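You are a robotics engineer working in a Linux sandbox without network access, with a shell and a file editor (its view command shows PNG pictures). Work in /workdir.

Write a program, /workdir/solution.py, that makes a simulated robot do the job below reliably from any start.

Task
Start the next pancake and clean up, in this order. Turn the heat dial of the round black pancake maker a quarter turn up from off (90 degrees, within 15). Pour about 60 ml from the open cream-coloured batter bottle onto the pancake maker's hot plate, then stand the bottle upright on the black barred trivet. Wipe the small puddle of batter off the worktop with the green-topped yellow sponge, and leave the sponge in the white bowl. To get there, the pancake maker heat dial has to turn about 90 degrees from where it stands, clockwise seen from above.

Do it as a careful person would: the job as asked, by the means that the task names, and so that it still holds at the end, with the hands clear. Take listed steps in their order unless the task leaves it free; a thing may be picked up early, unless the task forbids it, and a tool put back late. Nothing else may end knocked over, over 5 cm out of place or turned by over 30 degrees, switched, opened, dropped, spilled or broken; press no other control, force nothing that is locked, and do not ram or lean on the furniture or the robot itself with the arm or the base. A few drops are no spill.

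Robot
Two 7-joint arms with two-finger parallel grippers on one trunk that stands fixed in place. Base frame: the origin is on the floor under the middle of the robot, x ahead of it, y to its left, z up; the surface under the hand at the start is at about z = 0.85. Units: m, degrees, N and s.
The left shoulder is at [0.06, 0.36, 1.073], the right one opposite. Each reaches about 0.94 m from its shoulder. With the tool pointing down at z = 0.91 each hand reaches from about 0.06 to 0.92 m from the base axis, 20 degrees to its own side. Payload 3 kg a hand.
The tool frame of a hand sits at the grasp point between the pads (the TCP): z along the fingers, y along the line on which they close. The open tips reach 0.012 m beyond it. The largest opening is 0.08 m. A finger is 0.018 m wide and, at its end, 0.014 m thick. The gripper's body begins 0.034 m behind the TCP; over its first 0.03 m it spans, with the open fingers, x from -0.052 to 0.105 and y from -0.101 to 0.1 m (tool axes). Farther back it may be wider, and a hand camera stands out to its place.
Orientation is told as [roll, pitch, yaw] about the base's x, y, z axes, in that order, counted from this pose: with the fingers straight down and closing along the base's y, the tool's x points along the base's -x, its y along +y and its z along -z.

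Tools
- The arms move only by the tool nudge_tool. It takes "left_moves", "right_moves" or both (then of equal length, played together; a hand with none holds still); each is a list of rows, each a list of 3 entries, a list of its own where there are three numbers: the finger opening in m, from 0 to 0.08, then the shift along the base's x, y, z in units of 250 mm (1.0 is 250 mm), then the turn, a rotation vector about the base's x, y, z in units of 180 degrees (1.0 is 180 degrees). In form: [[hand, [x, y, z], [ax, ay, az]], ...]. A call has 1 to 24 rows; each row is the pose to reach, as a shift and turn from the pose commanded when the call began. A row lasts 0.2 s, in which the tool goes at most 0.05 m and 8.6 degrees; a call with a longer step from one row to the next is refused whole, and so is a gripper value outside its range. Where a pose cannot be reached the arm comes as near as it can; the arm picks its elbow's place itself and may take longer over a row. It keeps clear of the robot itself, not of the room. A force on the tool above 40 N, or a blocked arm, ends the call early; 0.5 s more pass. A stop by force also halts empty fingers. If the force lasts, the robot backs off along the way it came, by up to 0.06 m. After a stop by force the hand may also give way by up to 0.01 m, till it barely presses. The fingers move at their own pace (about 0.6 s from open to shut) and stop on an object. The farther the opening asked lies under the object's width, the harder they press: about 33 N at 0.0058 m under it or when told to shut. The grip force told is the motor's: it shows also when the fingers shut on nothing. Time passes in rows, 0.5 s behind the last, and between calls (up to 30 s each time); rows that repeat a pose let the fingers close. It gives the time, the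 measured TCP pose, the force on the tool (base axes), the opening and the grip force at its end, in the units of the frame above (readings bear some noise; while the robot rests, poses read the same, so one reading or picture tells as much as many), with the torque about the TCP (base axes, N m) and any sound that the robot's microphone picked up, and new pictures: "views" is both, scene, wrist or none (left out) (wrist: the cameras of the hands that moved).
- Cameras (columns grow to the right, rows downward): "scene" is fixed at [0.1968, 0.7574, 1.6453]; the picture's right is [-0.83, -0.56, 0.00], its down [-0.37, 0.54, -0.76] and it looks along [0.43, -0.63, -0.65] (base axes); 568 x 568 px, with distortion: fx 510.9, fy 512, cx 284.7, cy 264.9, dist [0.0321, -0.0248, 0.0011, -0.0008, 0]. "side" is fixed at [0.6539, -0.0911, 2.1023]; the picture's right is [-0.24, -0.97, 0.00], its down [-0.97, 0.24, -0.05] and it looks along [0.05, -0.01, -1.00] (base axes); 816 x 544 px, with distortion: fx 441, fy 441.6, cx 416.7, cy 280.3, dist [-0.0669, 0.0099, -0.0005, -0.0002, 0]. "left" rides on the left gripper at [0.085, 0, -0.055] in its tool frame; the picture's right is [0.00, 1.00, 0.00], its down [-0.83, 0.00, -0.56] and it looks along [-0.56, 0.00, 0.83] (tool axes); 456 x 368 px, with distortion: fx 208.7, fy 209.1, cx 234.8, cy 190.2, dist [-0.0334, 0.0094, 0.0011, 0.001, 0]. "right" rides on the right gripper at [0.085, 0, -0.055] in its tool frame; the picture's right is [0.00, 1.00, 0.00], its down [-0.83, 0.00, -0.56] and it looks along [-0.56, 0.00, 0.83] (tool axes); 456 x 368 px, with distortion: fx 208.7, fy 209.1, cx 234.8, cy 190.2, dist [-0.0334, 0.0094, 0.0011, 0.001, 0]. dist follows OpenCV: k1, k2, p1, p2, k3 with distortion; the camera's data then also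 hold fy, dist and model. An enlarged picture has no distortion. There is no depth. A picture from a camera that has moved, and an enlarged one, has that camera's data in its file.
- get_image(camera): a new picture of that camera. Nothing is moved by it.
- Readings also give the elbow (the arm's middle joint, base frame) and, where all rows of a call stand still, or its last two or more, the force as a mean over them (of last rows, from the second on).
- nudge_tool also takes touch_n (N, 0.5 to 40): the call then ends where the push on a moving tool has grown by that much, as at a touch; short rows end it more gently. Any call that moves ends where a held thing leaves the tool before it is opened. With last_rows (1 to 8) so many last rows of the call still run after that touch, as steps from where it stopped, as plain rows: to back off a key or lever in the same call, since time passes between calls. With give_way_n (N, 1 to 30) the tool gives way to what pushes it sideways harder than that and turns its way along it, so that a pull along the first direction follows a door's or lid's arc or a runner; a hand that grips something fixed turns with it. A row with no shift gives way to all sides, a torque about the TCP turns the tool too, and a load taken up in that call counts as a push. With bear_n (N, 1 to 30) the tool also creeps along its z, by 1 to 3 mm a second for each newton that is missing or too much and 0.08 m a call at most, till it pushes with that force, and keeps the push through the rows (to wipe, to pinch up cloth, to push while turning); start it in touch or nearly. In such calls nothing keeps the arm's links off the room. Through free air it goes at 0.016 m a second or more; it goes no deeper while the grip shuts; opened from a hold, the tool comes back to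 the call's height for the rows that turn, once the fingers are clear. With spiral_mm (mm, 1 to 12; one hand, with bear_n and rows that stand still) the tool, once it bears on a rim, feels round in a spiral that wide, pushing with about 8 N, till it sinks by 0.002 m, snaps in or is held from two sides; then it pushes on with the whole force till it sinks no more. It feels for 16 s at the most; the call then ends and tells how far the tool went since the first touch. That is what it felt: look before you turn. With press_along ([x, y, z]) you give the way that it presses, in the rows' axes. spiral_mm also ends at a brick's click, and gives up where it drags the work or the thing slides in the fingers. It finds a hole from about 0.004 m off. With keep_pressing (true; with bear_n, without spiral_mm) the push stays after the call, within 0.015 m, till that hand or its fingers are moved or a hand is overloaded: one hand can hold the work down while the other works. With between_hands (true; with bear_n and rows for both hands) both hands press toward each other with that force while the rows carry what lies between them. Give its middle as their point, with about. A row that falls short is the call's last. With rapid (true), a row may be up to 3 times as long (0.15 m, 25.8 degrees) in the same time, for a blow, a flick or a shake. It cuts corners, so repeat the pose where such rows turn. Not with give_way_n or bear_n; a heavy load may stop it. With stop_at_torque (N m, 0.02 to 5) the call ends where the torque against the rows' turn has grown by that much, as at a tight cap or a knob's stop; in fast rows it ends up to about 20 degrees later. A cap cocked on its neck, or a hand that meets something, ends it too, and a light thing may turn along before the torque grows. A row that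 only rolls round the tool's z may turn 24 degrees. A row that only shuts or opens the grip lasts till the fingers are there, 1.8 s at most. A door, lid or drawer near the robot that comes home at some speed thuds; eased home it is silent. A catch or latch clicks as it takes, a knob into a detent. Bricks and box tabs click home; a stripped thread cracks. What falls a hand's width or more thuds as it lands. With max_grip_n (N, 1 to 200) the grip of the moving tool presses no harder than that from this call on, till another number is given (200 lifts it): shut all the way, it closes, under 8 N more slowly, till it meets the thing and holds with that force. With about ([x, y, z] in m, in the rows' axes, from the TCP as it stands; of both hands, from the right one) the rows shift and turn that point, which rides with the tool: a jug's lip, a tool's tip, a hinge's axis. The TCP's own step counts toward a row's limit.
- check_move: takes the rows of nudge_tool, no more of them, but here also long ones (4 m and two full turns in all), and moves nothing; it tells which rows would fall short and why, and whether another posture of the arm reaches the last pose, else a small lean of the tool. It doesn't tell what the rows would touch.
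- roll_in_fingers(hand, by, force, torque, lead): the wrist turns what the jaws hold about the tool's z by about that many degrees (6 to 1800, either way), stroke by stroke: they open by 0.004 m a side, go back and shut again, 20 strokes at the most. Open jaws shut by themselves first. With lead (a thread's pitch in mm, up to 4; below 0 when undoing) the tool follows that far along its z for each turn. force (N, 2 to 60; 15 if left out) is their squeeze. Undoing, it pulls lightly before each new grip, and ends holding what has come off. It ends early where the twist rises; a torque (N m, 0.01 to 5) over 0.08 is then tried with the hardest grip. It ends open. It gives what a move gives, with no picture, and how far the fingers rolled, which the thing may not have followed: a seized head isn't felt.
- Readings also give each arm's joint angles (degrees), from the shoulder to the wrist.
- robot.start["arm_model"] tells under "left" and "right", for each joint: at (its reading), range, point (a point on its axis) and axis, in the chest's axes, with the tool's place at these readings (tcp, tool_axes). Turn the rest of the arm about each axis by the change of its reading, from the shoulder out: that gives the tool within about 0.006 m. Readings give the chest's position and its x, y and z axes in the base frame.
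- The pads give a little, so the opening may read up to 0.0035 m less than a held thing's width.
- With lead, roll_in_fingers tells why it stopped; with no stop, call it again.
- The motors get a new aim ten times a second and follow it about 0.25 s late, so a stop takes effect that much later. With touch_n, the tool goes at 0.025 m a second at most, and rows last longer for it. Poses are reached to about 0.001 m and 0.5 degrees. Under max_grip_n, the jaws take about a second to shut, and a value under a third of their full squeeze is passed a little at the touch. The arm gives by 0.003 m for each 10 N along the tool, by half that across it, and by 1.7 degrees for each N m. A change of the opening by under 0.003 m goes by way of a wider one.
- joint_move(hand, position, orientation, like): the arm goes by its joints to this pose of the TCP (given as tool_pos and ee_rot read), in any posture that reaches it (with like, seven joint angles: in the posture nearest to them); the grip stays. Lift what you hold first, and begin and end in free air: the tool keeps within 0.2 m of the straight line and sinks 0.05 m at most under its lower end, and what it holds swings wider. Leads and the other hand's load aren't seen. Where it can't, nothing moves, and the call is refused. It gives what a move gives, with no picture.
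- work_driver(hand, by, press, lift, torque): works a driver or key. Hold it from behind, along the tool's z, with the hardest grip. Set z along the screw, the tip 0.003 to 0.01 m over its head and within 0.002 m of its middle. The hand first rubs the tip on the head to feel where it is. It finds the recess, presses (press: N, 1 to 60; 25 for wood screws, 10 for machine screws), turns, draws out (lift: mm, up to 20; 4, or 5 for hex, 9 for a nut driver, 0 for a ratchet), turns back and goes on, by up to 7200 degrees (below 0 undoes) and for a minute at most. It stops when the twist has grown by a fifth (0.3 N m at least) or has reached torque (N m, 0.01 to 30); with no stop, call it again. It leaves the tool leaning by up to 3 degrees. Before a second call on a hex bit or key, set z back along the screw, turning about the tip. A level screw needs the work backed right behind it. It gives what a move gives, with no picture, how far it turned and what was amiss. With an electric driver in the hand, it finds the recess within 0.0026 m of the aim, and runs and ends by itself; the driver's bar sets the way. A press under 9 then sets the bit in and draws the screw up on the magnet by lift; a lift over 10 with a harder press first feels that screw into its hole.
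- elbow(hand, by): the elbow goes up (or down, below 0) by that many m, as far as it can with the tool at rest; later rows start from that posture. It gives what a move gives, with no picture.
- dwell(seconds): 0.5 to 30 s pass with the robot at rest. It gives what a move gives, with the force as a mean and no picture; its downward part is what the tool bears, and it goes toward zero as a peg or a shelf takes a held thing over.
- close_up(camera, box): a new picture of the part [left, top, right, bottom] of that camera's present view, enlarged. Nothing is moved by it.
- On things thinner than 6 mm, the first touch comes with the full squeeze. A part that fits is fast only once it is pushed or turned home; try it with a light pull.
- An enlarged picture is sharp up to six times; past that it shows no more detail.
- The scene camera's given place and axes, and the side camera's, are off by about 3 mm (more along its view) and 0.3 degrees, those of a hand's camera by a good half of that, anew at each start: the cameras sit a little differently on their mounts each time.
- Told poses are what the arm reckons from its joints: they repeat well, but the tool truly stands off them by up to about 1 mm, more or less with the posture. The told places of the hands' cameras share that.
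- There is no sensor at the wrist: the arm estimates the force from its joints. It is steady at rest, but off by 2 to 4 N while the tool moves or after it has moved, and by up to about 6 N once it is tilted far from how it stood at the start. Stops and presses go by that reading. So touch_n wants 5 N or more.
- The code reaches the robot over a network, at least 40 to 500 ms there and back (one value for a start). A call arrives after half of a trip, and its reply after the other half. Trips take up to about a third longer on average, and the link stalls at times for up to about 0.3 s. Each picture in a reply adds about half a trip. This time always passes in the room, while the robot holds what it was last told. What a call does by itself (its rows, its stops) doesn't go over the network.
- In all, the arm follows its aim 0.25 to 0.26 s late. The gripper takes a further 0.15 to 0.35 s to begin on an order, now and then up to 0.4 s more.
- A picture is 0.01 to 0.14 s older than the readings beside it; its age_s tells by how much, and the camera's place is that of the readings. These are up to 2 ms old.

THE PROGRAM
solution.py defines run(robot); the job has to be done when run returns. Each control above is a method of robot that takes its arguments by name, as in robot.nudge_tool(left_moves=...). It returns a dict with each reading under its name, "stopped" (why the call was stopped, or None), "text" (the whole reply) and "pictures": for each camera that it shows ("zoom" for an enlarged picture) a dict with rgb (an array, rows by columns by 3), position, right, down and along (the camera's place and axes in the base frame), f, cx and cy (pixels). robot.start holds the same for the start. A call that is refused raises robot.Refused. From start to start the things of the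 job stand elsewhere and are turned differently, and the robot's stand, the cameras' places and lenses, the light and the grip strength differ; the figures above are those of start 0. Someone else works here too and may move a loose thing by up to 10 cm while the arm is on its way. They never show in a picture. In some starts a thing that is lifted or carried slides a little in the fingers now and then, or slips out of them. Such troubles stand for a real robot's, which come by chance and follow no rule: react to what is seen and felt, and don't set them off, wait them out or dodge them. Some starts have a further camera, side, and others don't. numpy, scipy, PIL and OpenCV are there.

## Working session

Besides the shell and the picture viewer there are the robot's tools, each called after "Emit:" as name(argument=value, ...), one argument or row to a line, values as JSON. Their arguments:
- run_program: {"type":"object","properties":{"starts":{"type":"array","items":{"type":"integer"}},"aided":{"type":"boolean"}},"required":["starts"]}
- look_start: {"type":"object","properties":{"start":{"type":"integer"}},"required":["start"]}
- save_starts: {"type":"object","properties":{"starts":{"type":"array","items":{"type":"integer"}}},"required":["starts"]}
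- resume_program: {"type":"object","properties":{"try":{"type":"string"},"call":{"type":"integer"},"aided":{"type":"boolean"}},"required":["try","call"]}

Start 0 reads:
t: 0.0
left_tool_pos: [0.6039, 0.2415, 1.2208]
left_ee_rot: [0.0, 0.0, 0.0]
left_contact_force: [0.0, 0.0, 0.0]
left_moment: [0.0, 0.0, 0.0]
left_opening: 0.0801
left_gripper_force: 0.0
left_joint angles: [7.4, -0.9, 4.9, 97.6, 0.1, 83.3, 12.2]
left_elbow: [0.1359, 0.3429, 1.3898]
right_tool_pos: [0.5904, -0.3315, 1.1933]
right_ee_rot: [0.0, 0.0, -0.1]
right_contact_force: [0.0, 0.0, 0.0]
right_moment: [0.0, 0.0, 0.0]
right_opening: 0.0801
right_gripper_force: 0.0
right_joint angles: [1.4, -5.8, 1.6, 107.3, 0.2, 78.5, 3.0]
right_elbow: [0.1102, -0.3561, 1.396]
chest position: [0.0001, 0.0001, 1.073]
chest axes: [[1.0, 0.0, 0.0], [0.0, 1.0, 0.0], [0.0, 0.0, 1.0]]
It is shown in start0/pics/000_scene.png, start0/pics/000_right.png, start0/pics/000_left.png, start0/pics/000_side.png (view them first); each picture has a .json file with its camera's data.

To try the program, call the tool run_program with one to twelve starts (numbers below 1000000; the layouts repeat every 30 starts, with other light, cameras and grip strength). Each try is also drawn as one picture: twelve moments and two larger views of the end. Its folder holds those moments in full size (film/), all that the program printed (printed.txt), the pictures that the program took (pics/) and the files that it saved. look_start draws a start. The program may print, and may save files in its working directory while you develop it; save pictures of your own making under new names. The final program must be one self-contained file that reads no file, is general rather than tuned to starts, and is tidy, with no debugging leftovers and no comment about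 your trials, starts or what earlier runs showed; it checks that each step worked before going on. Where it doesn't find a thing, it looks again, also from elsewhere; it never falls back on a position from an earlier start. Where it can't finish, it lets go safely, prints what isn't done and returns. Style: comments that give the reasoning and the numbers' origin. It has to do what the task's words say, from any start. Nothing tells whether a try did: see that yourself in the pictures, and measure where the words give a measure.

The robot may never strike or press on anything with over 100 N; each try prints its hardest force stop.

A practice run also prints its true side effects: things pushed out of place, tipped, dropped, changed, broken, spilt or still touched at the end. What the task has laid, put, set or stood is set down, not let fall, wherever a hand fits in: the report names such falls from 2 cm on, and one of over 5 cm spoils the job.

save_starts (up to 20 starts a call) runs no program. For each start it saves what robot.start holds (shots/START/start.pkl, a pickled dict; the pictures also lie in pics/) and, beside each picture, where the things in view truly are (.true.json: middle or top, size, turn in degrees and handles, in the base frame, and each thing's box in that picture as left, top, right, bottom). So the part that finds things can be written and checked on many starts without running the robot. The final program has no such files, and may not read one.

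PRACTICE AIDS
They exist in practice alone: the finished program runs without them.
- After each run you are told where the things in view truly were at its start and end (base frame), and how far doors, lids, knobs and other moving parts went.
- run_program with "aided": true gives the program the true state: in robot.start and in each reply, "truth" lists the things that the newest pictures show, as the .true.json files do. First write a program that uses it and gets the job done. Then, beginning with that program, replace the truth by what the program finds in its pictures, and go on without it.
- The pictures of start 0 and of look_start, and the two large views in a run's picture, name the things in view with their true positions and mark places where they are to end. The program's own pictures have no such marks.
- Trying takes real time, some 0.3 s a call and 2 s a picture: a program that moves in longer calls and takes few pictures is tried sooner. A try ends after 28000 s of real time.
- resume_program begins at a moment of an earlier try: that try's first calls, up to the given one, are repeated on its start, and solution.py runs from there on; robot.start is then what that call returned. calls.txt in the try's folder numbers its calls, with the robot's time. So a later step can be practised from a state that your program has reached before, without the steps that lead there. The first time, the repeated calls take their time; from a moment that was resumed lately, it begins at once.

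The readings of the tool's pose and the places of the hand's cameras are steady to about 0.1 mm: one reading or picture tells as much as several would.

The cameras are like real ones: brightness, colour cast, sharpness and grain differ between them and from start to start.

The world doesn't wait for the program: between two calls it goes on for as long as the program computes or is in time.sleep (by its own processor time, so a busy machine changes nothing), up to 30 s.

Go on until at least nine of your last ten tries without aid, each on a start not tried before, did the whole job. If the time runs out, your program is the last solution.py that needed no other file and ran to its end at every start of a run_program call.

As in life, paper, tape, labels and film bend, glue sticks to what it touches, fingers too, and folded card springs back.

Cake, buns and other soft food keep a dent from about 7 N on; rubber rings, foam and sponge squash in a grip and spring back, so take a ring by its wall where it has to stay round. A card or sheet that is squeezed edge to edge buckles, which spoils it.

```bash
cd /workdir && ls -laR . | head -50 && cat start0/pics/*.json; nproc; python3 -V; pip list 2>/dev/null
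```

```text
.:
total 16
drwxr-xr-x  4 agent agent 4096 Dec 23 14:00 .
drwxr-xr-x 22 root  root  4096 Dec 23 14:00 ..
drwxr-xr-x  2 agent agent 4096 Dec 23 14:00 pics
drwxr-xr-x  3 agent agent 4096 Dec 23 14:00 start0

./pics:
total 8
drwxr-xr-x 2 agent agent 4096 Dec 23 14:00 .
drwxr-xr-x 4 agent agent 4096 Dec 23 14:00 ..

./start0:
total 12
drwxr-xr-x 3 agent agent 4096 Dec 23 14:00 .
drwxr-xr-x 4 agent agent 4096 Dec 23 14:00 ..
drwxr-xr-x 2 agent agent 4096 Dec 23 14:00 pics

./start0/pics:
total 1424
drwxr-xr-x 2 agent agent   4096 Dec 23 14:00 .
drwxr-xr-x 3 agent agent   4096 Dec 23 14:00 ..
-rw-r--r-- 1 agent agent    273 Jan  1  1970 000_left.json
-rw-r--r-- 1 agent agent 254413 Jan  1  1970 000_left.png
-rw-r--r-- 1 agent agent    274 Jan  1  1970 000_right.json
-rw-r--r-- 1 agent agent 206232 Jan  1  1970 000_right.png
-rw-r--r-- 1 agent agent    278 Jan  1  1970 000_scene.json
-rw-r--r-- 1 agent agent 454532 Jan  1  1970 000_scene.png
-rw-r--r-- 1 agent agent    280 Jan  1  1970 000_side.json
-rw-r--r-- 1 agent agent 508640 Jan  1  1970 000_side.png
{"position": [0.5184, 0.2418, 1.2758], "right": [0.001, 1.0, -0.0009], "down": [0.8269, -0.0003, 0.5623], "along": [0.5623, -0.0012, -0.8269], "f": 208.7, "cx": 234.8, "cy": 190.2, "fy": 209.1, "dist": [-0.0334, 0.0094, 0.0011, 0.001, 0], "model": "radial", "age_s": 0.025}{"position": [0.5053, -0.3302, 1.2478], "right": [0.0019, 1.0, 0.0001], "down": [0.8275, -0.0016, 0.5615], "along": [0.5615, -0.0009, -0.8275], "f": 208.7, "cx": 234.8, "cy": 190.2, "fy": 209.1, "dist": [-0.0334, 0.0094, 0.0011, 0.001, 0], "model": "radial", "age_s": 0.019}{"position": [0.1968, 0.7574, 1.6453], "right": [-0.8254, -0.5646, 0.0], "down": [-0.3685, 0.5386, -0.7577], "along": [0.4278, -0.6254, -0.6526], "f": 510.9, "cx": 284.7, "cy":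 264.9, "fy": 512.0, "dist": [0.0321, -0.0248, 0.0011, -0.0008, 0], "model": "radial", "age_s": 0.036}{"position": [0.6539, -0.0911, 2.1023], "right": [-0.2414, -0.9704, 0.0], "down": [-0.9693, 0.2411, -0.0473], "along": [0.0459, -0.0114, -0.9989], "f": 441.0, "cx": 416.7, "cy": 280.3, "fy": 441.6, "dist": [-0.0669, 0.0099, -0.0005, -0.0002, 0], "model": "radial", "age_s": 0.018}2
Python 3.13.15
```

View /workdir/start0/pics/000_scene.png

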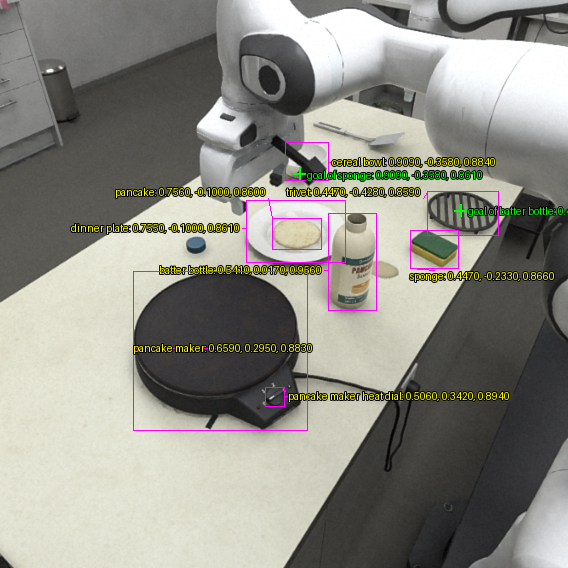

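View /workdir/start0/pics/000_side.png

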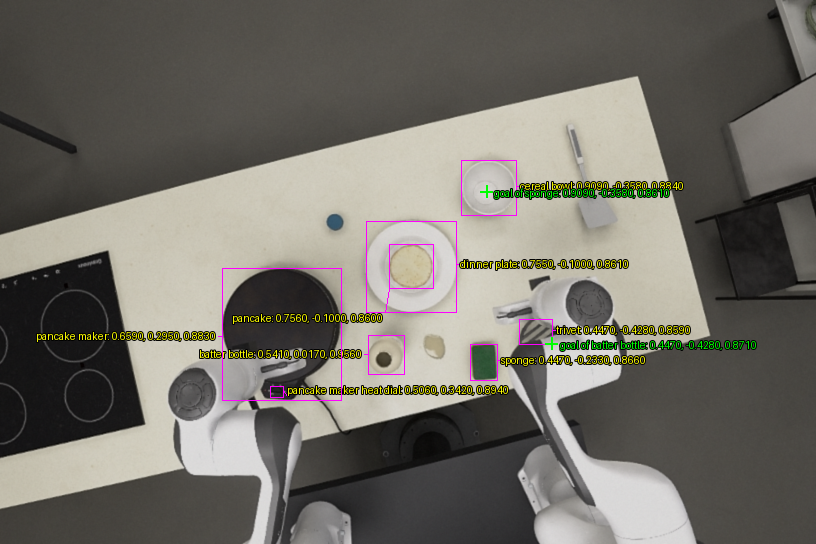

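View /workdir/start0/pics/000_left.png

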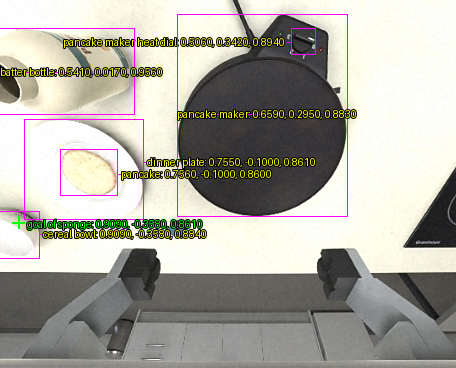

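View /workdir/start0/pics/000_right.png

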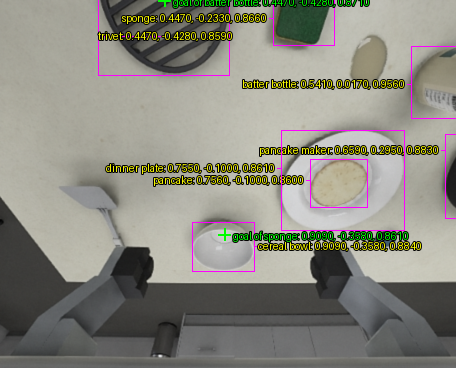

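Emit:
save_starts(
  starts=[0,1,2,3,4,5,6,7,8,9,10,11,12,13,14,15,16,17,18,19],
)

```text
shots/0: start.pkl, pics/000_scene.true.json, pics/000_right.true.json, pics/000_left.true.json, pics/000_side.true.json
shots/1: start.pkl, pics/000_scene.true.json, pics/000_right.true.json, pics/000_left.true.json, pics/000_side.true.json
shots/2: start.pkl, pics/000_scene.true.json, pics/000_right.true.json, pics/000_left.true.json, pics/000_side.true.json
shots/3: start.pkl, pics/000_scene.true.json, pics/000_right.true.json, pics/000_left.true.json, pics/000_side.true.json
shots/4: start.pkl, pics/000_scene.true.json, pics/000_right.true.json, pics/000_left.true.json, pics/000_side.true.json
shots/5: start.pkl, pics/000_scene.true.json, pics/000_right.true.json, pics/000_left.true.json, pics/000_side.true.json
shots/6: start.pkl, pics/000_scene.true.json, pics/000_right.true.json, pics/000_left.true.json, pics/000_side.true.json
shots/7: start.pkl, pics/000_scene.true.json, pics/000_right.true.json, pics/000_left.true.json, pics/000_side.true.json
shots/8: start.pkl, pics/000_scene.true.json, pics/000_right.true.json, pics/000_left.true.json, pics/000_side.true.json
shots/9: start.pkl, pics/000_scene.true.json, pics/000_right.true.json, pics/000_left.true.json, pics/000_side.true.json
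shots/10: start.pkl, pics/000_scene.true.json, pics/000_right.true.json, pics/000_left.true.json, pics/000_side.true.json
shots/11: start.pkl, pics/000_scene.true.json, pics/000_right.true.json, pics/000_left.true.json, pics/000_side.true.json
shots/12: start.pkl, pics/000_scene.true.json, pics/000_right.true.json, pics/000_left.true.json, pics/000_side.true.json
shots/13: start.pkl, pics/000_scene.true.json, pics/000_right.true.json, pics/000_left.true.json, pics/000_side.true.json
shots/14: start.pkl, pics/000_scene.true.json, pics/000_right.true.json, pics/000_left.true.json, pics/000_side.true.json
shots/15: start.pkl, pics/000_scene.true.json, pics/000_right.true.json, pics/000_left.true.json, pics/000_side.true.json
shots/16: start.pkl, pics/000_scene.true.json, pics/000_right.true.json, pics/000_left.true.json, pics/000_side.true.json
shots/17: start.pkl, pics/000_scene.true.json, pics/000_right.true.json, pics/000_left.true.json, pics/000_side.true.json
shots/18: start.pkl, pics/000_scene.true.json, pics/000_right.true.json, pics/000_left.true.json, pics/000_side.true.json
shots/19: start.pkl, pics/000_scene.true.json, pics/000_right.true.json, pics/000_left.true.json, pics/000_side.true.json
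```

```bash
cd /workdir && ls shots/0/pics; for f in shots/0/pics/000_side.true.json; do python3 -m json.tool $f --compact; done; python3 -c "
import pickle,numpy as np
d=pickle.load(open('shots/0/start.pkl','rb'))
for k,v in d.items():
    if k=='pictures':
        for c,p in v.items(): print(c,{a:(b if a!='rgb' else b.shape) for a,b in p.items()})
    else: print(k,repr(v))
import cv2,scipy;print(cv2.__version__,scipy.__version__,np.__version__)
"; python3 -c "import matplotlib; print(matplotlib.__version__)"; free -g
```

```text
000_left.json
000_left.png
000_left.true.json
000_right.json
000_right.png
000_right.true.json
000_scene.json
000_scene.png
000_scene.true.json
000_side.json
000_side.png
000_side.true.json
{"time_s":0.0,"things":[{"name":"pancake maker heat dial","centre":[0.506,0.342,0.894],"handles":[[0.504,0.342,0.898]],"moves":"turns","axis":[0.38,-0.12,-0.92],"pivot":[0.508,0.341,0.888],"now":0.0,"shut_open":[0.0,180.0],"box":[270,386,283,397]},{"name":"batter bottle","centre":[0.541,0.017,0.956],"size":[0.084,0.084,0.212],"yaw":-113.0,"tilt":0,"foot_top_z":[0.85,1.062],"box":[368,335,404,374]},{"name":"pancake maker","centre":[0.659,0.295,0.883],"size":[0.367,0.321,0.066],"yaw":163.0,"tilt":0,"foot_top_z":[0.85,0.916],"box":[222,268,341,400]},{"name":"trivet","centre":[0.447,-0.428,0.859],"size":[0.18,0.18,0.018],"yaw":113.0,"tilt":0,"foot_top_z":[0.85,0.868],"box":[519,319,552,344]},{"name":"sponge","centre":[0.447,-0.233,0.866],"corners":[[0.486,-0.27,0.853],[0.496,-0.211,0.867],[0.408,-0.196,0.879],[0.398,-0.255,0.867]],"top_z":0.882,"box":[470,344,497,380]},{"name":"cereal bowl","centre":[0.909,-0.358,0.884],"size":[0.15,0.148,0.068],"yaw":102.0,"tilt":0,"foot_top_z":[0.85,0.918],"box":[461,160,516,215]},{"name":"pancake","centre":[0.756,-0.1,0.86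],"corners":[[0.774,-0.157,0.86],[0.81,-0.079,0.86],[0.733,-0.042,0.859],[0.696,-0.12,0.859]],"top_z":0.864,"box":[389,244,433,288]},{"name":"dinner plate","centre":[0.755,-0.1,0.861],"size":[0.255,0.251,0.022],"yaw":180.0,"tilt":0,"foot_top_z":[0.85,0.872],"box":[366,221,456,312]}]}
stopped None
text 't: 0.0\nleft_tool_pos: [0.6039, 0.2415, 1.2208]\nleft_ee_rot: [0.0, 0.0, 0.0]\nleft_contact_force: [0.0, 0.0, 0.0]\nleft_moment: [0.0, 0.0, 0.0]\nleft_opening: 0.0801\nleft_gripper_force: 0.0\nleft_joint angles: [7.4, -0.9, 4.9, 97.6, 0.1, 83.3, 12.2]\nleft_elbow: [0.1359, 0.3429, 1.3898]\nright_tool_pos: [0.5904, -0.3315, 1.1933]\nright_ee_rot: [0.0, 0.0, -0.1]\nright_contact_force: [0.0, 0.0, 0.0]\nright_moment: [0.0, 0.0, 0.0]\nright_opening: 0.0801\nright_gripper_force: 0.0\nright_joint angles: [1.4, -5.8, 1.6, 107.3, 0.2, 78.5, 3.0]\nright_elbow: [0.1102, -0.3561, 1.396]\nchest position: [0.0001, 0.0001, 1.073]\nchest axes: [[1.0, 0.0, 0.0], [0.0, 1.0, 0.0], [0.0, 0.0, 1.0]]'
t 0.0
left_tool_pos [0.6039, 0.2415, 1.2208]
left_ee_rot [0.0, 0.0, 0.0]
left_contact_force [0.0, 0.0, 0.0]
left_moment [0.0, 0.0, 0.0]
left_opening 0.0801
left_gripper_force 0.0
left_joint angles [7.4, -0.9, 4.9, 97.6, 0.1, 83.3, 12.2]
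left_elbow [0.1359, 0.3429, 1.3898]
right_tool_pos [0.5904, -0.3315, 1.1933]
right_ee_rot [0.0, 0.0, -0.1]
right_contact_force [0.0, 0.0, 0.0]
right_moment [0.0, 0.0, 0.0]
right_opening 0.0801
right_gripper_force 0.0
right_joint angles [1.4, -5.8, 1.6, 107.3, 0.2, 78.5, 3.0]
right_elbow [0.1102, -0.3561, 1.396]
chest position [0.0001, 0.0001, 1.073]
chest axes [[1.0, 0.0, 0.0], [0.0, 1.0, 0.0], [0.0, 0.0, 1.0]]
scene {'position': array([0.1968, 0.7574, 1.6453]), 'right': array([-0.8254, -0.5646,  0.    ]), 'down': array([-0.3685,  0.5386, -0.7577]), 'along': array([ 0.4278, -0.6254, -0.6526]), 'f': 510.9, 'cx': 284.7, 'cy': 264.9, 'fy': 512.0, 'dist': array([ 0.0321, -0.0248,  0.0011, -0.0008,  0.    ]), 'model': 'radial', 'age_s': 0.036, 'rgb': (568, 568, 3)}
right {'position': array([ 0.5053, -0.3302,  1.2478]), 'right': array([1.9e-03, 1.0e+00, 1.0e-04]), 'down': array([ 0.8275, -0.0016,  0.5615]), 'along': array([ 0.5615, -0.0009, -0.8275]), 'f': 208.7, 'cx': 234.8, 'cy': 190.2, 'fy': 209.1, 'dist': array([-0.0334,  0.0094,  0.0011,  0.001 ,  0.    ]), 'model': 'radial', 'age_s': 0.019, 'rgb': (368, 456, 3)}
left {'position': array([0.5184, 0.2418, 1.2758]), 'right': array([ 1.e-03,  1.e+00, -9.e-04]), 'down': array([ 8.269e-01, -3.000e-04,  5.623e-01]), 'along': array([ 0.5623, -0.0012, -0.8269]), 'f': 208.7, 'cx': 234.8, 'cy': 190.2, 'fy': 209.1, 'dist': array([-0.0334,  0.0094,  0.0011,  0.001 ,  0.    ]), 'model': 'radial', 'age_s': 0.025, 'rgb': (368, 456, 3)}
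side {'position': array([ 0.6539, -0.0911,  2.1023]), 'right': array([-0.2414, -0.9704,  0.    ]), 'down': array([-0.9693,  0.2411, -0.0473]), 'along': array([ 0.0459, -0.0114, -0.9989]), 'f': 441.0, 'cx': 416.7, 'cy': 280.3, 'fy': 441.6, 'dist': array([-0.0669,  0.0099, -0.0005, -0.0002,  0.    ]), 'model': 'radial', 'age_s': 0.018, 'rgb': (544, 816, 3)}
arm_model {'left': {'at': [7.37, -0.88, 4.85, 97.55, 0.09, 83.3, 12.24], 'range': [[-164.0, 164.0], [-99.0, 99.0], [-164.0, 164.0], [6.0, 174.0], [-164.0, 164.0], [-33.0, 179.0], [-209.0, 119.0]], 'point': [[0.06, 0.36, 0.0], [0.06, 0.36, 0.0], [0.0552, 0.3606, 0.316], [0.1358, 0.3432, 0.3172], [0.5179, 0.2603, 0.3545], [0.5179, 0.2603, 0.3545], [0.604, 0.2417, 0.2476]], 'axis': [[0.0, 0.0, -1.0], [0.1283, 0.9917, 0.0], [0.0152, -0.002, -0.9999], [0.2117, 0.9773, 0.0013], [-0.9707, 0.2101, 0.1162], [0.2116, 0.9774, -0.0002], [-0.0004, 0.0003, 1.0]], 'slides': [False, False, False, False, False, False, False], 'tcp': [0.604, 0.2416, 0.1476], 'tool_axes': [[-1.0, -0.0004, -0.0004], [-0.0004, 1.0, -0.0003], [0.0004, -0.0003, -1.0]]}, 'right': {'at': [1.36, -5.78, 1.63, 107.27, 0.2, 78.51, 2.99], 'range': [[-164.0, 164.0], [-99.0, 99.0], [-164.0, 164.0], [6.0, 174.0], [-164.0, 164.0], [-33.0, 179.0], [-209.0, 119.0]], 'point': [[0.06, -0.36, 0.0], [0.06, -0.36, 0.0], [0.0282, -0.3608, 0.3144], [0.1101, -0.3565, 0.3227], [0.5024, -0.336, 0.3271], [0.5024, -0.336, 0.3271], [0.5902, -0.3315, 0.22]], 'axis': [[0.0, 0.0, 1.0], [-0.0237, 0.9997, 0.0], [-0.1007, -0.0024, 0.9949], [-0.052, 0.9986, -0.0029], [0.9787, 0.0504, -0.1992], [-0.0513, 0.9987, 0.0005], [-0.0001, 0.0005, -1.0]], 'slides': [False, False, False, False, False, False, False], 'tcp': [0.5902, -0.3314, 0.12], 'tool_axes': [[-1.0, 0.0009, 0.0001], [0.0009, 1.0, 0.0005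], [-0.0001, 0.0005, -1.0]]}}
4.12.0 1.16.1 2.3.5
               total        used        free      shared  buff/cache   available
Mem:               3           0           3           0           0           3
Swap:              0           0           0Traceback (most recent call last):
  File "<string>", line 1, in <module>
    import matplotlib; print(matplotlib.__version__)
    ^^^^^^^^^^^^^^^^^
ModuleNotFoundError: No module named 'matplotlib'
```

Emit:
save_starts(
  starts=[20,21,22,23,24,25,26,27,28,29,30,31,32,33,34,35,36,37,38,39],
)

```text
shots/20: start.pkl, pics/000_scene.true.json, pics/000_right.true.json, pics/000_left.true.json, pics/000_side.true.json
shots/21: start.pkl, pics/000_scene.true.json, pics/000_right.true.json, pics/000_left.true.json, pics/000_side.true.json
shots/22: start.pkl, pics/000_scene.true.json, pics/000_right.true.json, pics/000_left.true.json, pics/000_side.true.json
shots/23: start.pkl, pics/000_scene.true.json, pics/000_right.true.json, pics/000_left.true.json, pics/000_side.true.json
shots/24: start.pkl, pics/000_scene.true.json, pics/000_right.true.json, pics/000_left.true.json, pics/000_side.true.json
shots/25: start.pkl, pics/000_scene.true.json, pics/000_right.true.json, pics/000_left.true.json, pics/000_side.true.json
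shots/26: start.pkl, pics/000_scene.true.json, pics/000_right.true.json, pics/000_left.true.json, pics/000_side.true.json
shots/27: start.pkl, pics/000_scene.true.json, pics/000_right.true.json, pics/000_left.true.json, pics/000_side.true.json
shots/28: start.pkl, pics/000_scene.true.json, pics/000_right.true.json, pics/000_left.true.json, pics/000_side.true.json
shots/29: start.pkl, pics/000_scene.true.json, pics/000_right.true.json, pics/000_left.true.json, pics/000_side.true.json
shots/30: start.pkl, pics/000_scene.true.json, pics/000_right.true.json, pics/000_left.true.json, pics/000_side.true.json
shots/31: start.pkl, pics/000_scene.true.json, pics/000_right.true.json, pics/000_left.true.json, pics/000_side.true.json
shots/32: start.pkl, pics/000_scene.true.json, pics/000_right.true.json, pics/000_left.true.json, pics/000_side.true.json
shots/33: start.pkl, pics/000_scene.true.json, pics/000_right.true.json, pics/000_left.true.json, pics/000_side.true.json
shots/34: start.pkl, pics/000_scene.true.json, pics/000_right.true.json, pics/000_left.true.json, pics/000_side.true.json
shots/35: start.pkl, pics/000_scene.true.json, pics/000_right.true.json, pics/000_left.true.json, pics/000_side.true.json
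shots/36: start.pkl, pics/000_scene.true.json, pics/000_right.true.json, pics/000_left.true.json, pics/000_side.true.json
shots/37: start.pkl, pics/000_scene.true.json, pics/000_right.true.json, pics/000_left.true.json, pics/000_side.true.json
shots/38: start.pkl, pics/000_scene.true.json, pics/000_right.true.json, pics/000_left.true.json, pics/000_side.true.json
shots/39: start.pkl, pics/000_scene.true.json, pics/000_right.true.json, pics/000_left.true.json, pics/000_side.true.json
```

```bash
cd /workdir && ls . shots
```

```text
.:
pics
shots
start0

shots:
0
1
10
11
12
13
14
15
16
17
18
19
2
20
21
22
23
24
25
26
27
28
29
3
30
31
32
33
34
35
36
37
38
39
4
5
6
7
8
9
```

```bash
cd /workdir && mkdir -p dev view && cat > dev/common.py <<'E'
import pickle,json,glob,numpy as np,cv2
def load(s):
    d=pickle.load(open(f'/workdir/shots/{s}/start.pkl','rb'))
    T={}
    for f in glob.glob(f'/workdir/shots/{s}/pics/*.true.json'):
        for t in json.load(open(f))['things']: T[t['name']]=t
    return d,T
def sheet(ims,cols,size,path,labels=None):
    w,h=size
    rows=(len(ims)+cols-1)//cols
    S=np.zeros((rows*h,cols*w,3),np.uint8)
    for i,im in enumerate(ims):
        k=min(w/im.shape[1],h/im.shape[0])
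        im=cv2.resize(im,None,fx=k,fy=k,interpolation=cv2.INTER_AREA if k<1 else cv2.INTER_CUBIC)[:h,:w].copy()
        if labels: cv2.putText(im,str(labels[i]),(4,18),0,0.6,(255,0,0),2)
        S[i//cols*h:i//cols*h+im.shape[0],i%cols*w:i%cols*w+im.shape[1]]=im
    cv2.imwrite(path,S[...,::-1])
E
cat > dev/list.py <<'E'
from common import *
for s in range(40):
    d,T=load(s)
    print(s,list(d['pictures']),d['left_tool_pos'],d['right_tool_pos'],d['chest position'],d['pictures']['scene']['position'],d['pictures']['scene']['rgb'].shape,d['pictures']['left']['rgb'].shape,d['pictures']['left']['f'])
    o=[]
    for n in sorted(T):
        t=T[n]
        o.append(f"{n[-8:]} {t['centre']} {t.get('yaw','')}")
    print('    ','; '.join(o))
E
cd dev; python3 list.py; python3 -c "
from common import *
for k in range(3):
    R=range(k*12,k*12+12)
    sheet([load(s)[0]['pictures']['scene']['rgb'] for s in R],4,(480,440),f'../view/scenes{k}.png',list(R))
"
```

```text
0 ['scene', 'right', 'left', 'side'] [0.6039, 0.2415, 1.2208] [0.5904, -0.3315, 1.1933] [0.0001, 0.0001, 1.073] [0.1968 0.7574 1.6453] (568, 568, 3) (368, 456, 3) 208.7
     r bottle [0.541, 0.017, 0.956] -113.0; eal bowl [0.909, -0.358, 0.884] 102.0; er plate [0.755, -0.1, 0.861] 180.0; pancake [0.756, -0.1, 0.86] ; ke maker [0.659, 0.295, 0.883] 163.0; eat dial [0.506, 0.342, 0.894] ; sponge [0.447, -0.233, 0.866] ; trivet [0.447, -0.428, 0.859] 113.0
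1 ['scene', 'right', 'left', 'side'] [0.4972, 0.1788, 1.2519] [0.5828, -0.3349, 1.2151] [0.0001, 0.0001, 1.073] [1.3102 0.3297 2.2486] (568, 568, 3) (368, 456, 3) 208.7
     r bottle [0.403, -0.02, 0.956] -77.0; eal bowl [0.766, -0.441, 0.884] 74.0; ke maker [0.659, 0.345, 0.883] 163.0; eat dial [0.506, 0.391, 0.894] ; sponge [0.784, -0.237, 0.866] ; trivet [0.434, -0.347, 0.859] 176.0
2 ['scene', 'right', 'left', 'side'] [0.5084, 0.1348, 1.2532] [0.5158, -0.3868, 1.1584] [-0.0, -0.0001, 1.0729] [1.1698 0.2907 1.9388] (568, 568, 3) (368, 456, 3) 208.7
     r bottle [0.505, -0.081, 0.956] 140.0; eal bowl [0.806, -0.496, 0.884] -64.0; ke maker [0.759, 0.245, 0.883] 163.0; eat dial [0.606, 0.292, 0.894] ; sponge [0.69, -0.25, 0.866] ; trivet [0.556, -0.421, 0.859] 86.0
3 ['scene', 'right', 'left', 'side'] [0.6473, 0.253, 1.156] [0.6352, -0.2368, 1.171] [0.0001, 0.0001, 1.0727] [ 1.3352 -0.5403  1.5667] (568, 568, 3) (368, 456, 3) 208.7
     r bottle [0.448, 0.054, 0.956] 75.0; eal bowl [0.905, -0.316, 0.884] 140.0; er plate [0.805, -0.05, 0.861] 180.0; pancake [0.806, -0.05, 0.86] ; ke maker [0.709, 0.345, 0.883] 163.0; eat dial [0.556, 0.391, 0.894] ; sponge [0.64, -0.15, 0.866] ; trivet [0.504, -0.346, 0.859] -128.0
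4 ['scene', 'right', 'left', 'side'] [0.5206, 0.2007, 1.2268] [0.549, -0.3766, 1.1842] [-0.0, 0.0001, 1.0729] [1.362  0.1772 1.7637] (568, 568, 3) (368, 456, 3) 208.7
     r bottle [0.486, -0.002, 0.956] 2.0; eal bowl [0.882, -0.414, 0.884] -82.0; ke maker [0.709, 0.295, 0.883] 163.0; eat dial [0.556, 0.342, 0.894] ; sponge [0.64, -0.2, 0.866] ; trivet [0.5, -0.361, 0.859] 82.0
5 ['scene', 'right', 'left', 'side'] [0.5134, 0.1767, 1.1741] [0.5843, -0.2793, 1.2527] [0.0001, -0.0, 1.073] [ 1.1715 -0.5873  1.767 ] (568, 568, 3) (368, 456, 3) 208.7
     r bottle [0.477, -0.008, 0.956] 9.0; eal bowl [0.898, -0.426, 0.884] 149.0; ke maker [0.709, 0.295, 0.883] 163.0; eat dial [0.556, 0.342, 0.894] ; sponge [0.64, -0.2, 0.866] ; trivet [0.486, -0.385, 0.859] -27.0
6 ['scene', 'right', 'left', 'side'] [0.6446, 0.1063, 1.1998] [0.5661, -0.3511, 1.1812] [0.0001, 0.0, 1.073] [ 1.3675 -0.3183  1.8041] (568, 568, 3) (368, 456, 3) 208.7
     r bottle [0.484, -0.143, 0.956] -179.0; eal bowl [0.772, -0.465, 0.884] 101.0; ke maker [0.759, 0.245, 0.883] 163.0; eat dial [0.606, 0.292, 0.894] ; sponge [0.568, -0.301, 0.866] ; trivet [0.539, -0.502, 0.859] -180.0
7 ['scene', 'right', 'left', 'side'] [0.6684, 0.1734, 1.1843] [0.5977, -0.2747, 1.1874] [0.0002, -0.0001, 1.0732] [ 0.9669 -1.3885  2.2049] (568, 568, 3) (368, 456, 3) 208.7
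     r bottle [0.441, 0.002, 0.956] -36.0; eal bowl [0.896, -0.342, 0.884] 100.0; er plate [0.805, -0.1, 0.861] 180.0; pancake [0.806, -0.1, 0.86] ; ke maker [0.709, 0.295, 0.883] 163.0; eat dial [0.556, 0.342, 0.894] ; sponge [0.497, -0.219, 0.866] ; trivet [0.513, -0.412, 0.859] -131.0
8 ['scene', 'right', 'left', 'side'] [0.5904, 0.1535, 1.1904] [0.4942, -0.3758, 1.17] [-0.0002, -0.0001, 1.073] [1.0368 0.5307 1.8625] (568, 568, 3) (368, 456, 3) 208.7
     r bottle [0.482, -0.083, 0.956] -86.0; eal bowl [0.83, -0.503, 0.884] 167.0; ke maker [0.759, 0.245, 0.883] 163.0; eat dial [0.606, 0.291, 0.894] ; sponge [0.69, -0.25, 0.866] ; trivet [0.56, -0.35, 0.859] 180.0
9 ['scene', 'right', 'left', 'side'] [0.6399, 0.2415, 1.2374] [0.5881, -0.3069, 1.1704] [0.0002, -0.0001, 1.0729] [ 1.0537 -0.6926  1.7831] (568, 568, 3) (368, 456, 3) 208.7
     r bottle [0.472, 0.009, 0.956] 134.0; eal bowl [0.908, -0.429, 0.884] 82.0; er plate [0.805, -0.1, 0.861] 180.0; pancake [0.806, -0.1, 0.86] ; ke maker [0.709, 0.295, 0.883] 163.0; eat dial [0.556, 0.341, 0.894] ; sponge [0.504, -0.238, 0.866] ; trivet [0.507, -0.45, 0.859] 105.0
10 ['scene', 'right', 'left', 'side'] [0.5715, 0.2324, 1.1541] [0.502, -0.2818, 1.1993] [-0.0001, -0.0001, 1.0729] [0.0793 0.8303 1.6374] (568, 568, 3) (368, 456, 3) 208.7
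     r bottle [0.392, -0.016, 0.956] -119.0; eal bowl [0.826, -0.338, 0.884] 11.0; er plate [0.755, -0.05, 0.861] -180.0; pancake [0.756, -0.05, 0.86] ; ke maker [0.659, 0.345, 0.883] 163.0; eat dial [0.506, 0.392, 0.894] ; sponge [0.59, -0.15, 0.866] ; trivet [0.453, -0.403, 0.859] 110.0
11 ['scene', 'right', 'left', 'side'] [0.5612, 0.1838, 1.1811] [0.5479, -0.3045, 1.1617] [-0.0002, -0.0001, 1.0729] [0.9366 0.6996 1.7992] (568, 568, 3) (368, 456, 3) 208.7
     r bottle [0.522, -0.029, 0.956] 9.0; eal bowl [0.93, -0.419, 0.884] -151.0; ke maker [0.759, 0.295, 0.883] 163.0; eat dial [0.606, 0.342, 0.894] ; sponge [0.603, -0.259, 0.866] ; trivet [0.585, -0.484, 0.859] -94.0
12 ['scene', 'right', 'left', 'side'] [0.477, 0.0869, 1.2412] [0.5729, -0.3151, 1.2386] [-0.0, -0.0, 1.0729] [1.1737 0.6898 1.5743] (568, 568, 3) (368, 456, 3) 208.7
     r bottle [0.413, -0.08, 0.956] -180.0; eal bowl [0.894, -0.413, 0.884] 78.0; ke maker [0.659, 0.295, 0.883] 163.0; eat dial [0.506, 0.342, 0.894] ; sponge [0.642, -0.369, 0.866] ; trivet [0.447, -0.365, 0.859] 82.0
13 ['scene', 'right', 'left', 'side'] [0.5783, 0.2319, 1.2319] [0.4832, -0.1808, 1.1813] [-0.0, 0.0001, 1.073] [ 0.8896 -0.7668  1.6248] (568, 568, 3) (368, 456, 3) 208.7
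     r bottle [0.353, -0.119, 0.956] 39.0; eal bowl [0.765, -0.251, 0.884] -34.0; er plate [0.705, 0.0, 0.861] 180.0; pancake [0.706, 0.0, 0.86] ; ke maker [0.609, 0.395, 0.883] 163.0; eat dial [0.456, 0.441, 0.894] ; sponge [0.54, -0.1, 0.866] ; trivet [0.418, -0.335, 0.859] -32.0
14 ['scene', 'right', 'left', 'side'] [0.5891, 0.1426, 1.1864] [0.4926, -0.3038, 1.1967] [-0.0001, -0.0002, 1.073] [1.3838 0.2845 1.6952] (568, 568, 3) (368, 456, 3) 208.7
     r bottle [0.488, -0.013, 0.956] 97.0; eal bowl [0.851, -0.39, 0.884] -23.0; ke maker [0.709, 0.295, 0.883] 163.0; eat dial [0.556, 0.342, 0.894] ; sponge [0.64, -0.2, 0.866] ; trivet [0.518, -0.374, 0.859] 80.0
15 ['scene', 'right', 'left', 'side'] [0.6327, 0.2085, 1.2117] [0.5247, -0.263, 1.1825] [-0.0, -0.0001, 1.0731] [1.1636 0.7961 1.5543] (568, 568, 3) (368, 456, 3) 208.7
     r bottle [0.509, 0.048, 0.956] 80.0; eal bowl [0.789, -0.398, 0.884] -11.0; ke maker [0.709, 0.345, 0.883] 163.0; eat dial [0.556, 0.391, 0.894] ; sponge [0.64, -0.15, 0.866] ; trivet [0.503, -0.324, 0.859] -167.0
16 ['scene', 'right', 'left', 'side'] [0.5877, 0.1851, 1.2011] [0.5204, -0.2349, 1.2509] [-0.0, -0.0001, 1.073] [1.2411 0.4693 1.7532] (568, 568, 3) (368, 456, 3) 208.7
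     r bottle [0.396, -0.039, 0.956] 99.0; eal bowl [0.807, -0.32, 0.884] 105.0; er plate [0.755, -0.05, 0.861] 180.0; pancake [0.756, -0.05, 0.86] ; ke maker [0.659, 0.345, 0.883] 163.0; eat dial [0.506, 0.391, 0.894] ; sponge [0.649, -0.28, 0.866] ; trivet [0.436, -0.371, 0.859] 7.0
17 ['scene', 'right', 'left', 'side'] [0.6193, 0.1118, 1.2259] [0.5492, -0.27, 1.2022] [-0.0001, -0.0, 1.0732] [ 0.0531 -0.8211  1.5585] (568, 568, 3) (368, 456, 3) 208.7
     r bottle [0.397, -0.045, 0.956] -43.0; eal bowl [0.68, -0.415, 0.884] 0.0; er plate [0.755, -0.1, 0.861] 180.0; pancake [0.756, -0.1, 0.86] ; ke maker [0.659, 0.295, 0.883] 163.0; eat dial [0.506, 0.341, 0.894] ; sponge [0.59, -0.2, 0.866] ; trivet [0.475, -0.356, 0.859] -9.0
18 ['scene', 'right', 'left', 'side'] [0.6156, 0.1737, 1.1575] [0.6054, -0.2369, 1.2185] [0.0, 0.0, 1.0729] [ 1.1998 -0.6177  2.1967] (568, 568, 3) (368, 456, 3) 208.7
     r bottle [0.61, 0.076, 0.956] -90.0; eal bowl [0.727, -0.394, 0.884] -81.0; er plate [0.805, -0.05, 0.861] 180.0; pancake [0.806, -0.05, 0.86] ; ke maker [0.709, 0.345, 0.883] 163.0; eat dial [0.556, 0.391, 0.894] ; sponge [0.471, -0.208, 0.866] ; trivet [0.503, -0.404, 0.859] 155.0
19 ['scene', 'right', 'left', 'side'] [0.6133, 0.1491, 1.2222] [0.5036, -0.3294, 1.2322] [0.0001, -0.0, 1.0732] [0.2889 0.8784 1.6225] (568, 568, 3) (368, 456, 3) 208.7
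     r bottle [0.443, -0.135, 0.956] -119.0; eal bowl [0.732, -0.379, 0.884] -133.0; ke maker [0.709, 0.295, 0.883] 163.0; eat dial [0.556, 0.342, 0.894] ; sponge [0.64, -0.2, 0.866] ; trivet [0.51, -0.3, 0.859] -180.0
20 ['scene', 'right', 'left', 'side'] [0.5421, 0.1587, 1.2115] [0.4685, -0.35, 1.2528] [0.0001, -0.0, 1.0731] [1.3651 0.0119 1.8088] (568, 568, 3) (368, 456, 3) 208.7
     r bottle [0.471, -0.03, 0.956] 76.0; eal bowl [0.852, -0.474, 0.884] -80.0; ke maker [0.709, 0.245, 0.883] 163.0; eat dial [0.556, 0.292, 0.894] ; sponge [0.521, -0.264, 0.866] ; trivet [0.586, -0.461, 0.859] -24.0
21 ['scene', 'right', 'left', 'side'] [0.5332, 0.1045, 1.2413] [0.5101, -0.2788, 1.2259] [-0.0, -0.0001, 1.0728] [ 0.1046 -0.8543  1.6481] (568, 568, 3) (368, 456, 3) 208.7
     r bottle [0.558, 0.006, 0.956] -99.0; eal bowl [0.767, -0.48, 0.884] 70.0; ke maker [0.659, 0.295, 0.883] 163.0; eat dial [0.506, 0.342, 0.894] ; sponge [0.59, -0.2, 0.866] ; trivet [0.446, -0.373, 0.859] -110.0
22 ['scene', 'right', 'left', 'side'] [0.5558, 0.1957, 1.2227] [0.5904, -0.319, 1.2447] [-0.0, -0.0, 1.073] [ 0.793  -0.9059  1.6946] (568, 568, 3) (368, 456, 3) 208.7
     r bottle [0.531, 0.018, 0.956] -30.0; eal bowl [0.888, -0.349, 0.884] -88.0; ke maker [0.659, 0.295, 0.883] 163.0; eat dial [0.506, 0.341, 0.894] ; sponge [0.707, -0.328, 0.866] ; trivet [0.487, -0.484, 0.859] -151.0
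23 ['scene', 'right', 'left', 'side'] [0.5277, 0.1525, 1.2371] [0.5708, -0.316, 1.2007] [-0.0001, -0.0001, 1.073] [ 1.2463 -0.7257  1.608 ] (568, 568, 3) (368, 456, 3) 208.7
     r bottle [0.643, 0.011, 0.956] 145.0; eal bowl [0.851, -0.358, 0.884] -161.0; ke maker [0.759, 0.295, 0.883] 163.0; eat dial [0.606, 0.342, 0.894] ; sponge [0.69, -0.2, 0.866] ; trivet [0.548, -0.439, 0.859] -7.0
24 ['scene', 'right', 'left', 'side'] [0.575, 0.1676, 1.1759] [0.4647, -0.286, 1.1477] [-0.0001, -0.0003, 1.073] [ 0.0332 -0.717   1.6258] (568, 568, 3) (368, 456, 3) 208.7
     r bottle [0.449, -0.013, 0.956] -81.0; eal bowl [0.923, -0.428, 0.884] -52.0; ke maker [0.709, 0.295, 0.883] 163.0; eat dial [0.556, 0.342, 0.894] ; sponge [0.485, -0.25, 0.866] ; trivet [0.491, -0.437, 0.859] 73.0
25 ['scene', 'right', 'left', 'side'] [0.4777, 0.084, 1.2052] [0.514, -0.2847, 1.2466] [-0.0002, 0.0001, 1.0731] [ 1.4265 -0.5117  1.7463] (568, 568, 3) (368, 456, 3) 208.7
     r bottle [0.502, -0.082, 0.956] -93.0; eal bowl [0.862, -0.458, 0.884] -139.0; ke maker [0.759, 0.295, 0.883] 163.0; eat dial [0.606, 0.342, 0.894] ; sponge [0.618, -0.217, 0.866] ; trivet [0.546, -0.546, 0.859] 111.0
26 ['scene', 'right', 'left', 'side'] [0.4683, 0.1268, 1.2202] [0.4632, -0.3033, 1.1591] [0.0001, -0.0, 1.073] [0.2487 1.1463 1.7576] (568, 568, 3) (368, 456, 3) 208.7
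     r bottle [0.461, -0.073, 0.956] -116.0; eal bowl [0.716, -0.523, 0.884] 97.0; ke maker [0.709, 0.245, 0.883] 163.0; eat dial [0.556, 0.292, 0.894] ; sponge [0.452, -0.259, 0.866] ; trivet [0.53, -0.402, 0.859] -89.0
27 ['scene', 'right', 'left', 'side'] [0.653, 0.1771, 1.1502] [0.5904, -0.3639, 1.2495] [0.0, -0.0, 1.0729] [ 1.0403 -0.8166  1.7605] (568, 568, 3) (368, 456, 3) 208.7
     r bottle [0.44, -0.045, 0.956] -68.0; ttle cap [0.98, 0.08, 0.859] -180.0; eal bowl [0.834, -0.373, 0.884] -167.0; er plate [0.805, -0.1, 0.861] 180.0; pancake [0.806, -0.1, 0.86] ; ke maker [0.709, 0.295, 0.883] 163.0; eat dial [0.556, 0.342, 0.894] ; sponge [0.466, -0.164, 0.866] ; trivet [0.526, -0.504, 0.859] 30.0
28 ['scene', 'right', 'left', 'side'] [0.5764, 0.0778, 1.2136] [0.5501, -0.3535, 1.254] [-0.0001, 0.0001, 1.073] [-0.0778 -0.011   1.5288] (568, 568, 3) (368, 456, 3) 208.7
     r bottle [0.484, -0.053, 0.956] -99.0; eal bowl [0.729, -0.48, 0.884] -19.0; ke maker [0.709, 0.245, 0.883] 163.0; eat dial [0.556, 0.292, 0.894] ; sponge [0.539, -0.33, 0.866] ; trivet [0.49, -0.526, 0.859] 89.0
29 ['scene', 'right', 'left', 'side'] [0.5499, 0.218, 1.238] [0.5394, -0.2316, 1.2101] [-0.0, 0.0, 1.0732] [1.1376 0.3048 1.9159] (568, 568, 3) (368, 456, 3) 208.7
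     r bottle [0.367, 0.068, 0.956] 77.0; eal bowl [0.854, -0.237, 0.884] 108.0; ke maker [0.609, 0.395, 0.883] 163.0; eat dial [0.456, 0.441, 0.894] ; sponge [0.54, -0.1, 0.866] ; trivet [0.416, -0.392, 0.859] 96.0
30 ['scene', 'right', 'left', 'side'] [0.5725, 0.1491, 1.2098] [0.5578, -0.3403, 1.2407] [-0.0001, 0.0001, 1.0731] [1.1768 0.4571 1.8063] (568, 568, 3) (368, 456, 3) 208.7
     r bottle [0.541, 0.017, 0.956] -113.0; eal bowl [0.909, -0.358, 0.884] 102.0; ke maker [0.659, 0.295, 0.883] 163.0; eat dial [0.506, 0.342, 0.894] ; sponge [0.447, -0.233, 0.866] ; trivet [0.447, -0.428, 0.859] 113.0
31 ['scene', 'right', 'left', 'side'] [0.664, 0.1409, 1.153] [0.5547, -0.2562, 1.2146] [-0.0002, -0.0001, 1.0729] [1.3813 0.0049 1.7422] (568, 568, 3) (368, 456, 3) 208.7
     r bottle [0.403, -0.02, 0.956] -77.0; ttle cap [0.93, 0.13, 0.859] 180.0; eal bowl [0.766, -0.441, 0.884] 74.0; er plate [0.755, -0.05, 0.861] 180.0; pancake [0.756, -0.05, 0.86] ; ke maker [0.659, 0.345, 0.883] 163.0; eat dial [0.506, 0.391, 0.894] ; sponge [0.784, -0.237, 0.866] ; trivet [0.434, -0.347, 0.859] 176.0
32 ['scene', 'right', 'left', 'side'] [0.5861, 0.1243, 1.2404] [0.4929, -0.2902, 1.1938] [0.0001, -0.0001, 1.0729] [ 1.2999 -0.3898  1.8541] (568, 568, 3) (368, 456, 3) 208.7
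     r bottle [0.505, -0.081, 0.956] 140.0; eal bowl [0.806, -0.496, 0.884] -64.0; ke maker [0.759, 0.245, 0.883] 163.0; eat dial [0.606, 0.292, 0.894] ; sponge [0.69, -0.25, 0.866] ; trivet [0.556, -0.421, 0.859] 86.0
33 ['scene', 'right', 'left', 'side'] [0.5617, 0.2285, 1.1464] [0.5835, -0.2782, 1.1848] [-0.0002, 0.0, 1.0729] [1.4271 0.3514 1.6516] (568, 568, 3) (368, 456, 3) 208.7
     r bottle [0.448, 0.054, 0.956] 75.0; eal bowl [0.905, -0.316, 0.884] 140.0; ke maker [0.709, 0.345, 0.883] 163.0; eat dial [0.556, 0.392, 0.894] ; sponge [0.64, -0.15, 0.866] ; trivet [0.504, -0.346, 0.859] -128.0
34 ['scene', 'right', 'left', 'side'] [0.528, 0.1608, 1.2461] [0.5195, -0.3268, 1.234] [-0.0001, 0.0, 1.073] [1.1699 0.2875 1.906 ] (568, 568, 3) (368, 456, 3) 208.7
     r bottle [0.486, -0.002, 0.956] 2.0; eal bowl [0.882, -0.414, 0.884] -82.0; ke maker [0.709, 0.295, 0.883] 163.0; eat dial [0.556, 0.342, 0.894] ; sponge [0.64, -0.2, 0.866] ; trivet [0.5, -0.361, 0.859] 82.0
35 ['scene', 'right', 'left', 'side'] [0.5468, 0.1864, 1.1753] [0.4403, -0.2989, 1.1826] [0.0002, 0.0, 1.0729] [1.5274 0.2206 1.5434] (568, 568, 3) (368, 456, 3) 208.7
     r bottle [0.477, -0.008, 0.956] 9.0; eal bowl [0.898, -0.426, 0.884] 149.0; ke maker [0.709, 0.295, 0.883] 163.0; eat dial [0.556, 0.342, 0.894] ; sponge [0.64, -0.2, 0.866] ; trivet [0.486, -0.385, 0.859] -27.0
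36 ['scene', 'right', 'left', 'side'] [0.578, 0.1201, 1.1945] [0.4614, -0.4116, 1.2452] [-0.0001, -0.0001, 1.0731] [-0.0309 -0.7746  1.6097] (568, 568, 3) (368, 456, 3) 208.7
     r bottle [0.484, -0.143, 0.956] -179.0; eal bowl [0.772, -0.465, 0.884] 101.0; ke maker [0.759, 0.245, 0.883] 163.0; eat dial [0.606, 0.292, 0.894] ; sponge [0.568, -0.301, 0.866] ; trivet [0.539, -0.502, 0.859] -180.0
37 ['scene', 'right', 'left', 'side'] [0.6304, 0.1493, 1.2053] [0.5402, -0.2695, 1.2037] [-0.0003, 0.0001, 1.073] [ 0.6585 -0.9837  2.1038] (568, 568, 3) (368, 456, 3) 208.7
     r bottle [0.441, 0.002, 0.956] -36.0; eal bowl [0.896, -0.342, 0.884] 100.0; ke maker [0.709, 0.295, 0.883] 163.0; eat dial [0.556, 0.342, 0.894] ; sponge [0.497, -0.219, 0.866] ; trivet [0.513, -0.412, 0.859] -131.0
38 ['scene', 'right', 'left', 'side'] [0.4127, 0.5875, 1.1506] [0.5178, -0.4128, 1.2207] [-0.0001, 0.0, 1.0727] [0.3158 0.6376 1.8626] (568, 568, 3) (368, 456, 3) 208.7
     r bottle [0.482, -0.083, 0.956] -86.0; eal bowl [0.83, -0.503, 0.884] 167.0; ke maker [0.759, 0.245, 0.883] 163.0; eat dial [0.606, 0.292, 0.894] ; sponge [0.69, -0.25, 0.866] ; trivet [0.56, -0.35, 0.859] -180.0
39 ['scene', 'right', 'left', 'side'] [0.5156, 0.1635, 1.2114] [0.4541, -0.2402, 1.2464] [-0.0001, -0.0001, 1.073] [1.0617 0.5755 1.8328] (568, 568, 3) (368, 456, 3) 208.7
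     r bottle [0.472, 0.009, 0.956] 134.0; eal bowl [0.908, -0.429, 0.884] 82.0; ke maker [0.709, 0.295, 0.883] 163.0; eat dial [0.556, 0.341, 0.894] ; sponge [0.504, -0.238, 0.866] ; trivet [0.507, -0.45, 0.859] 105.0
```

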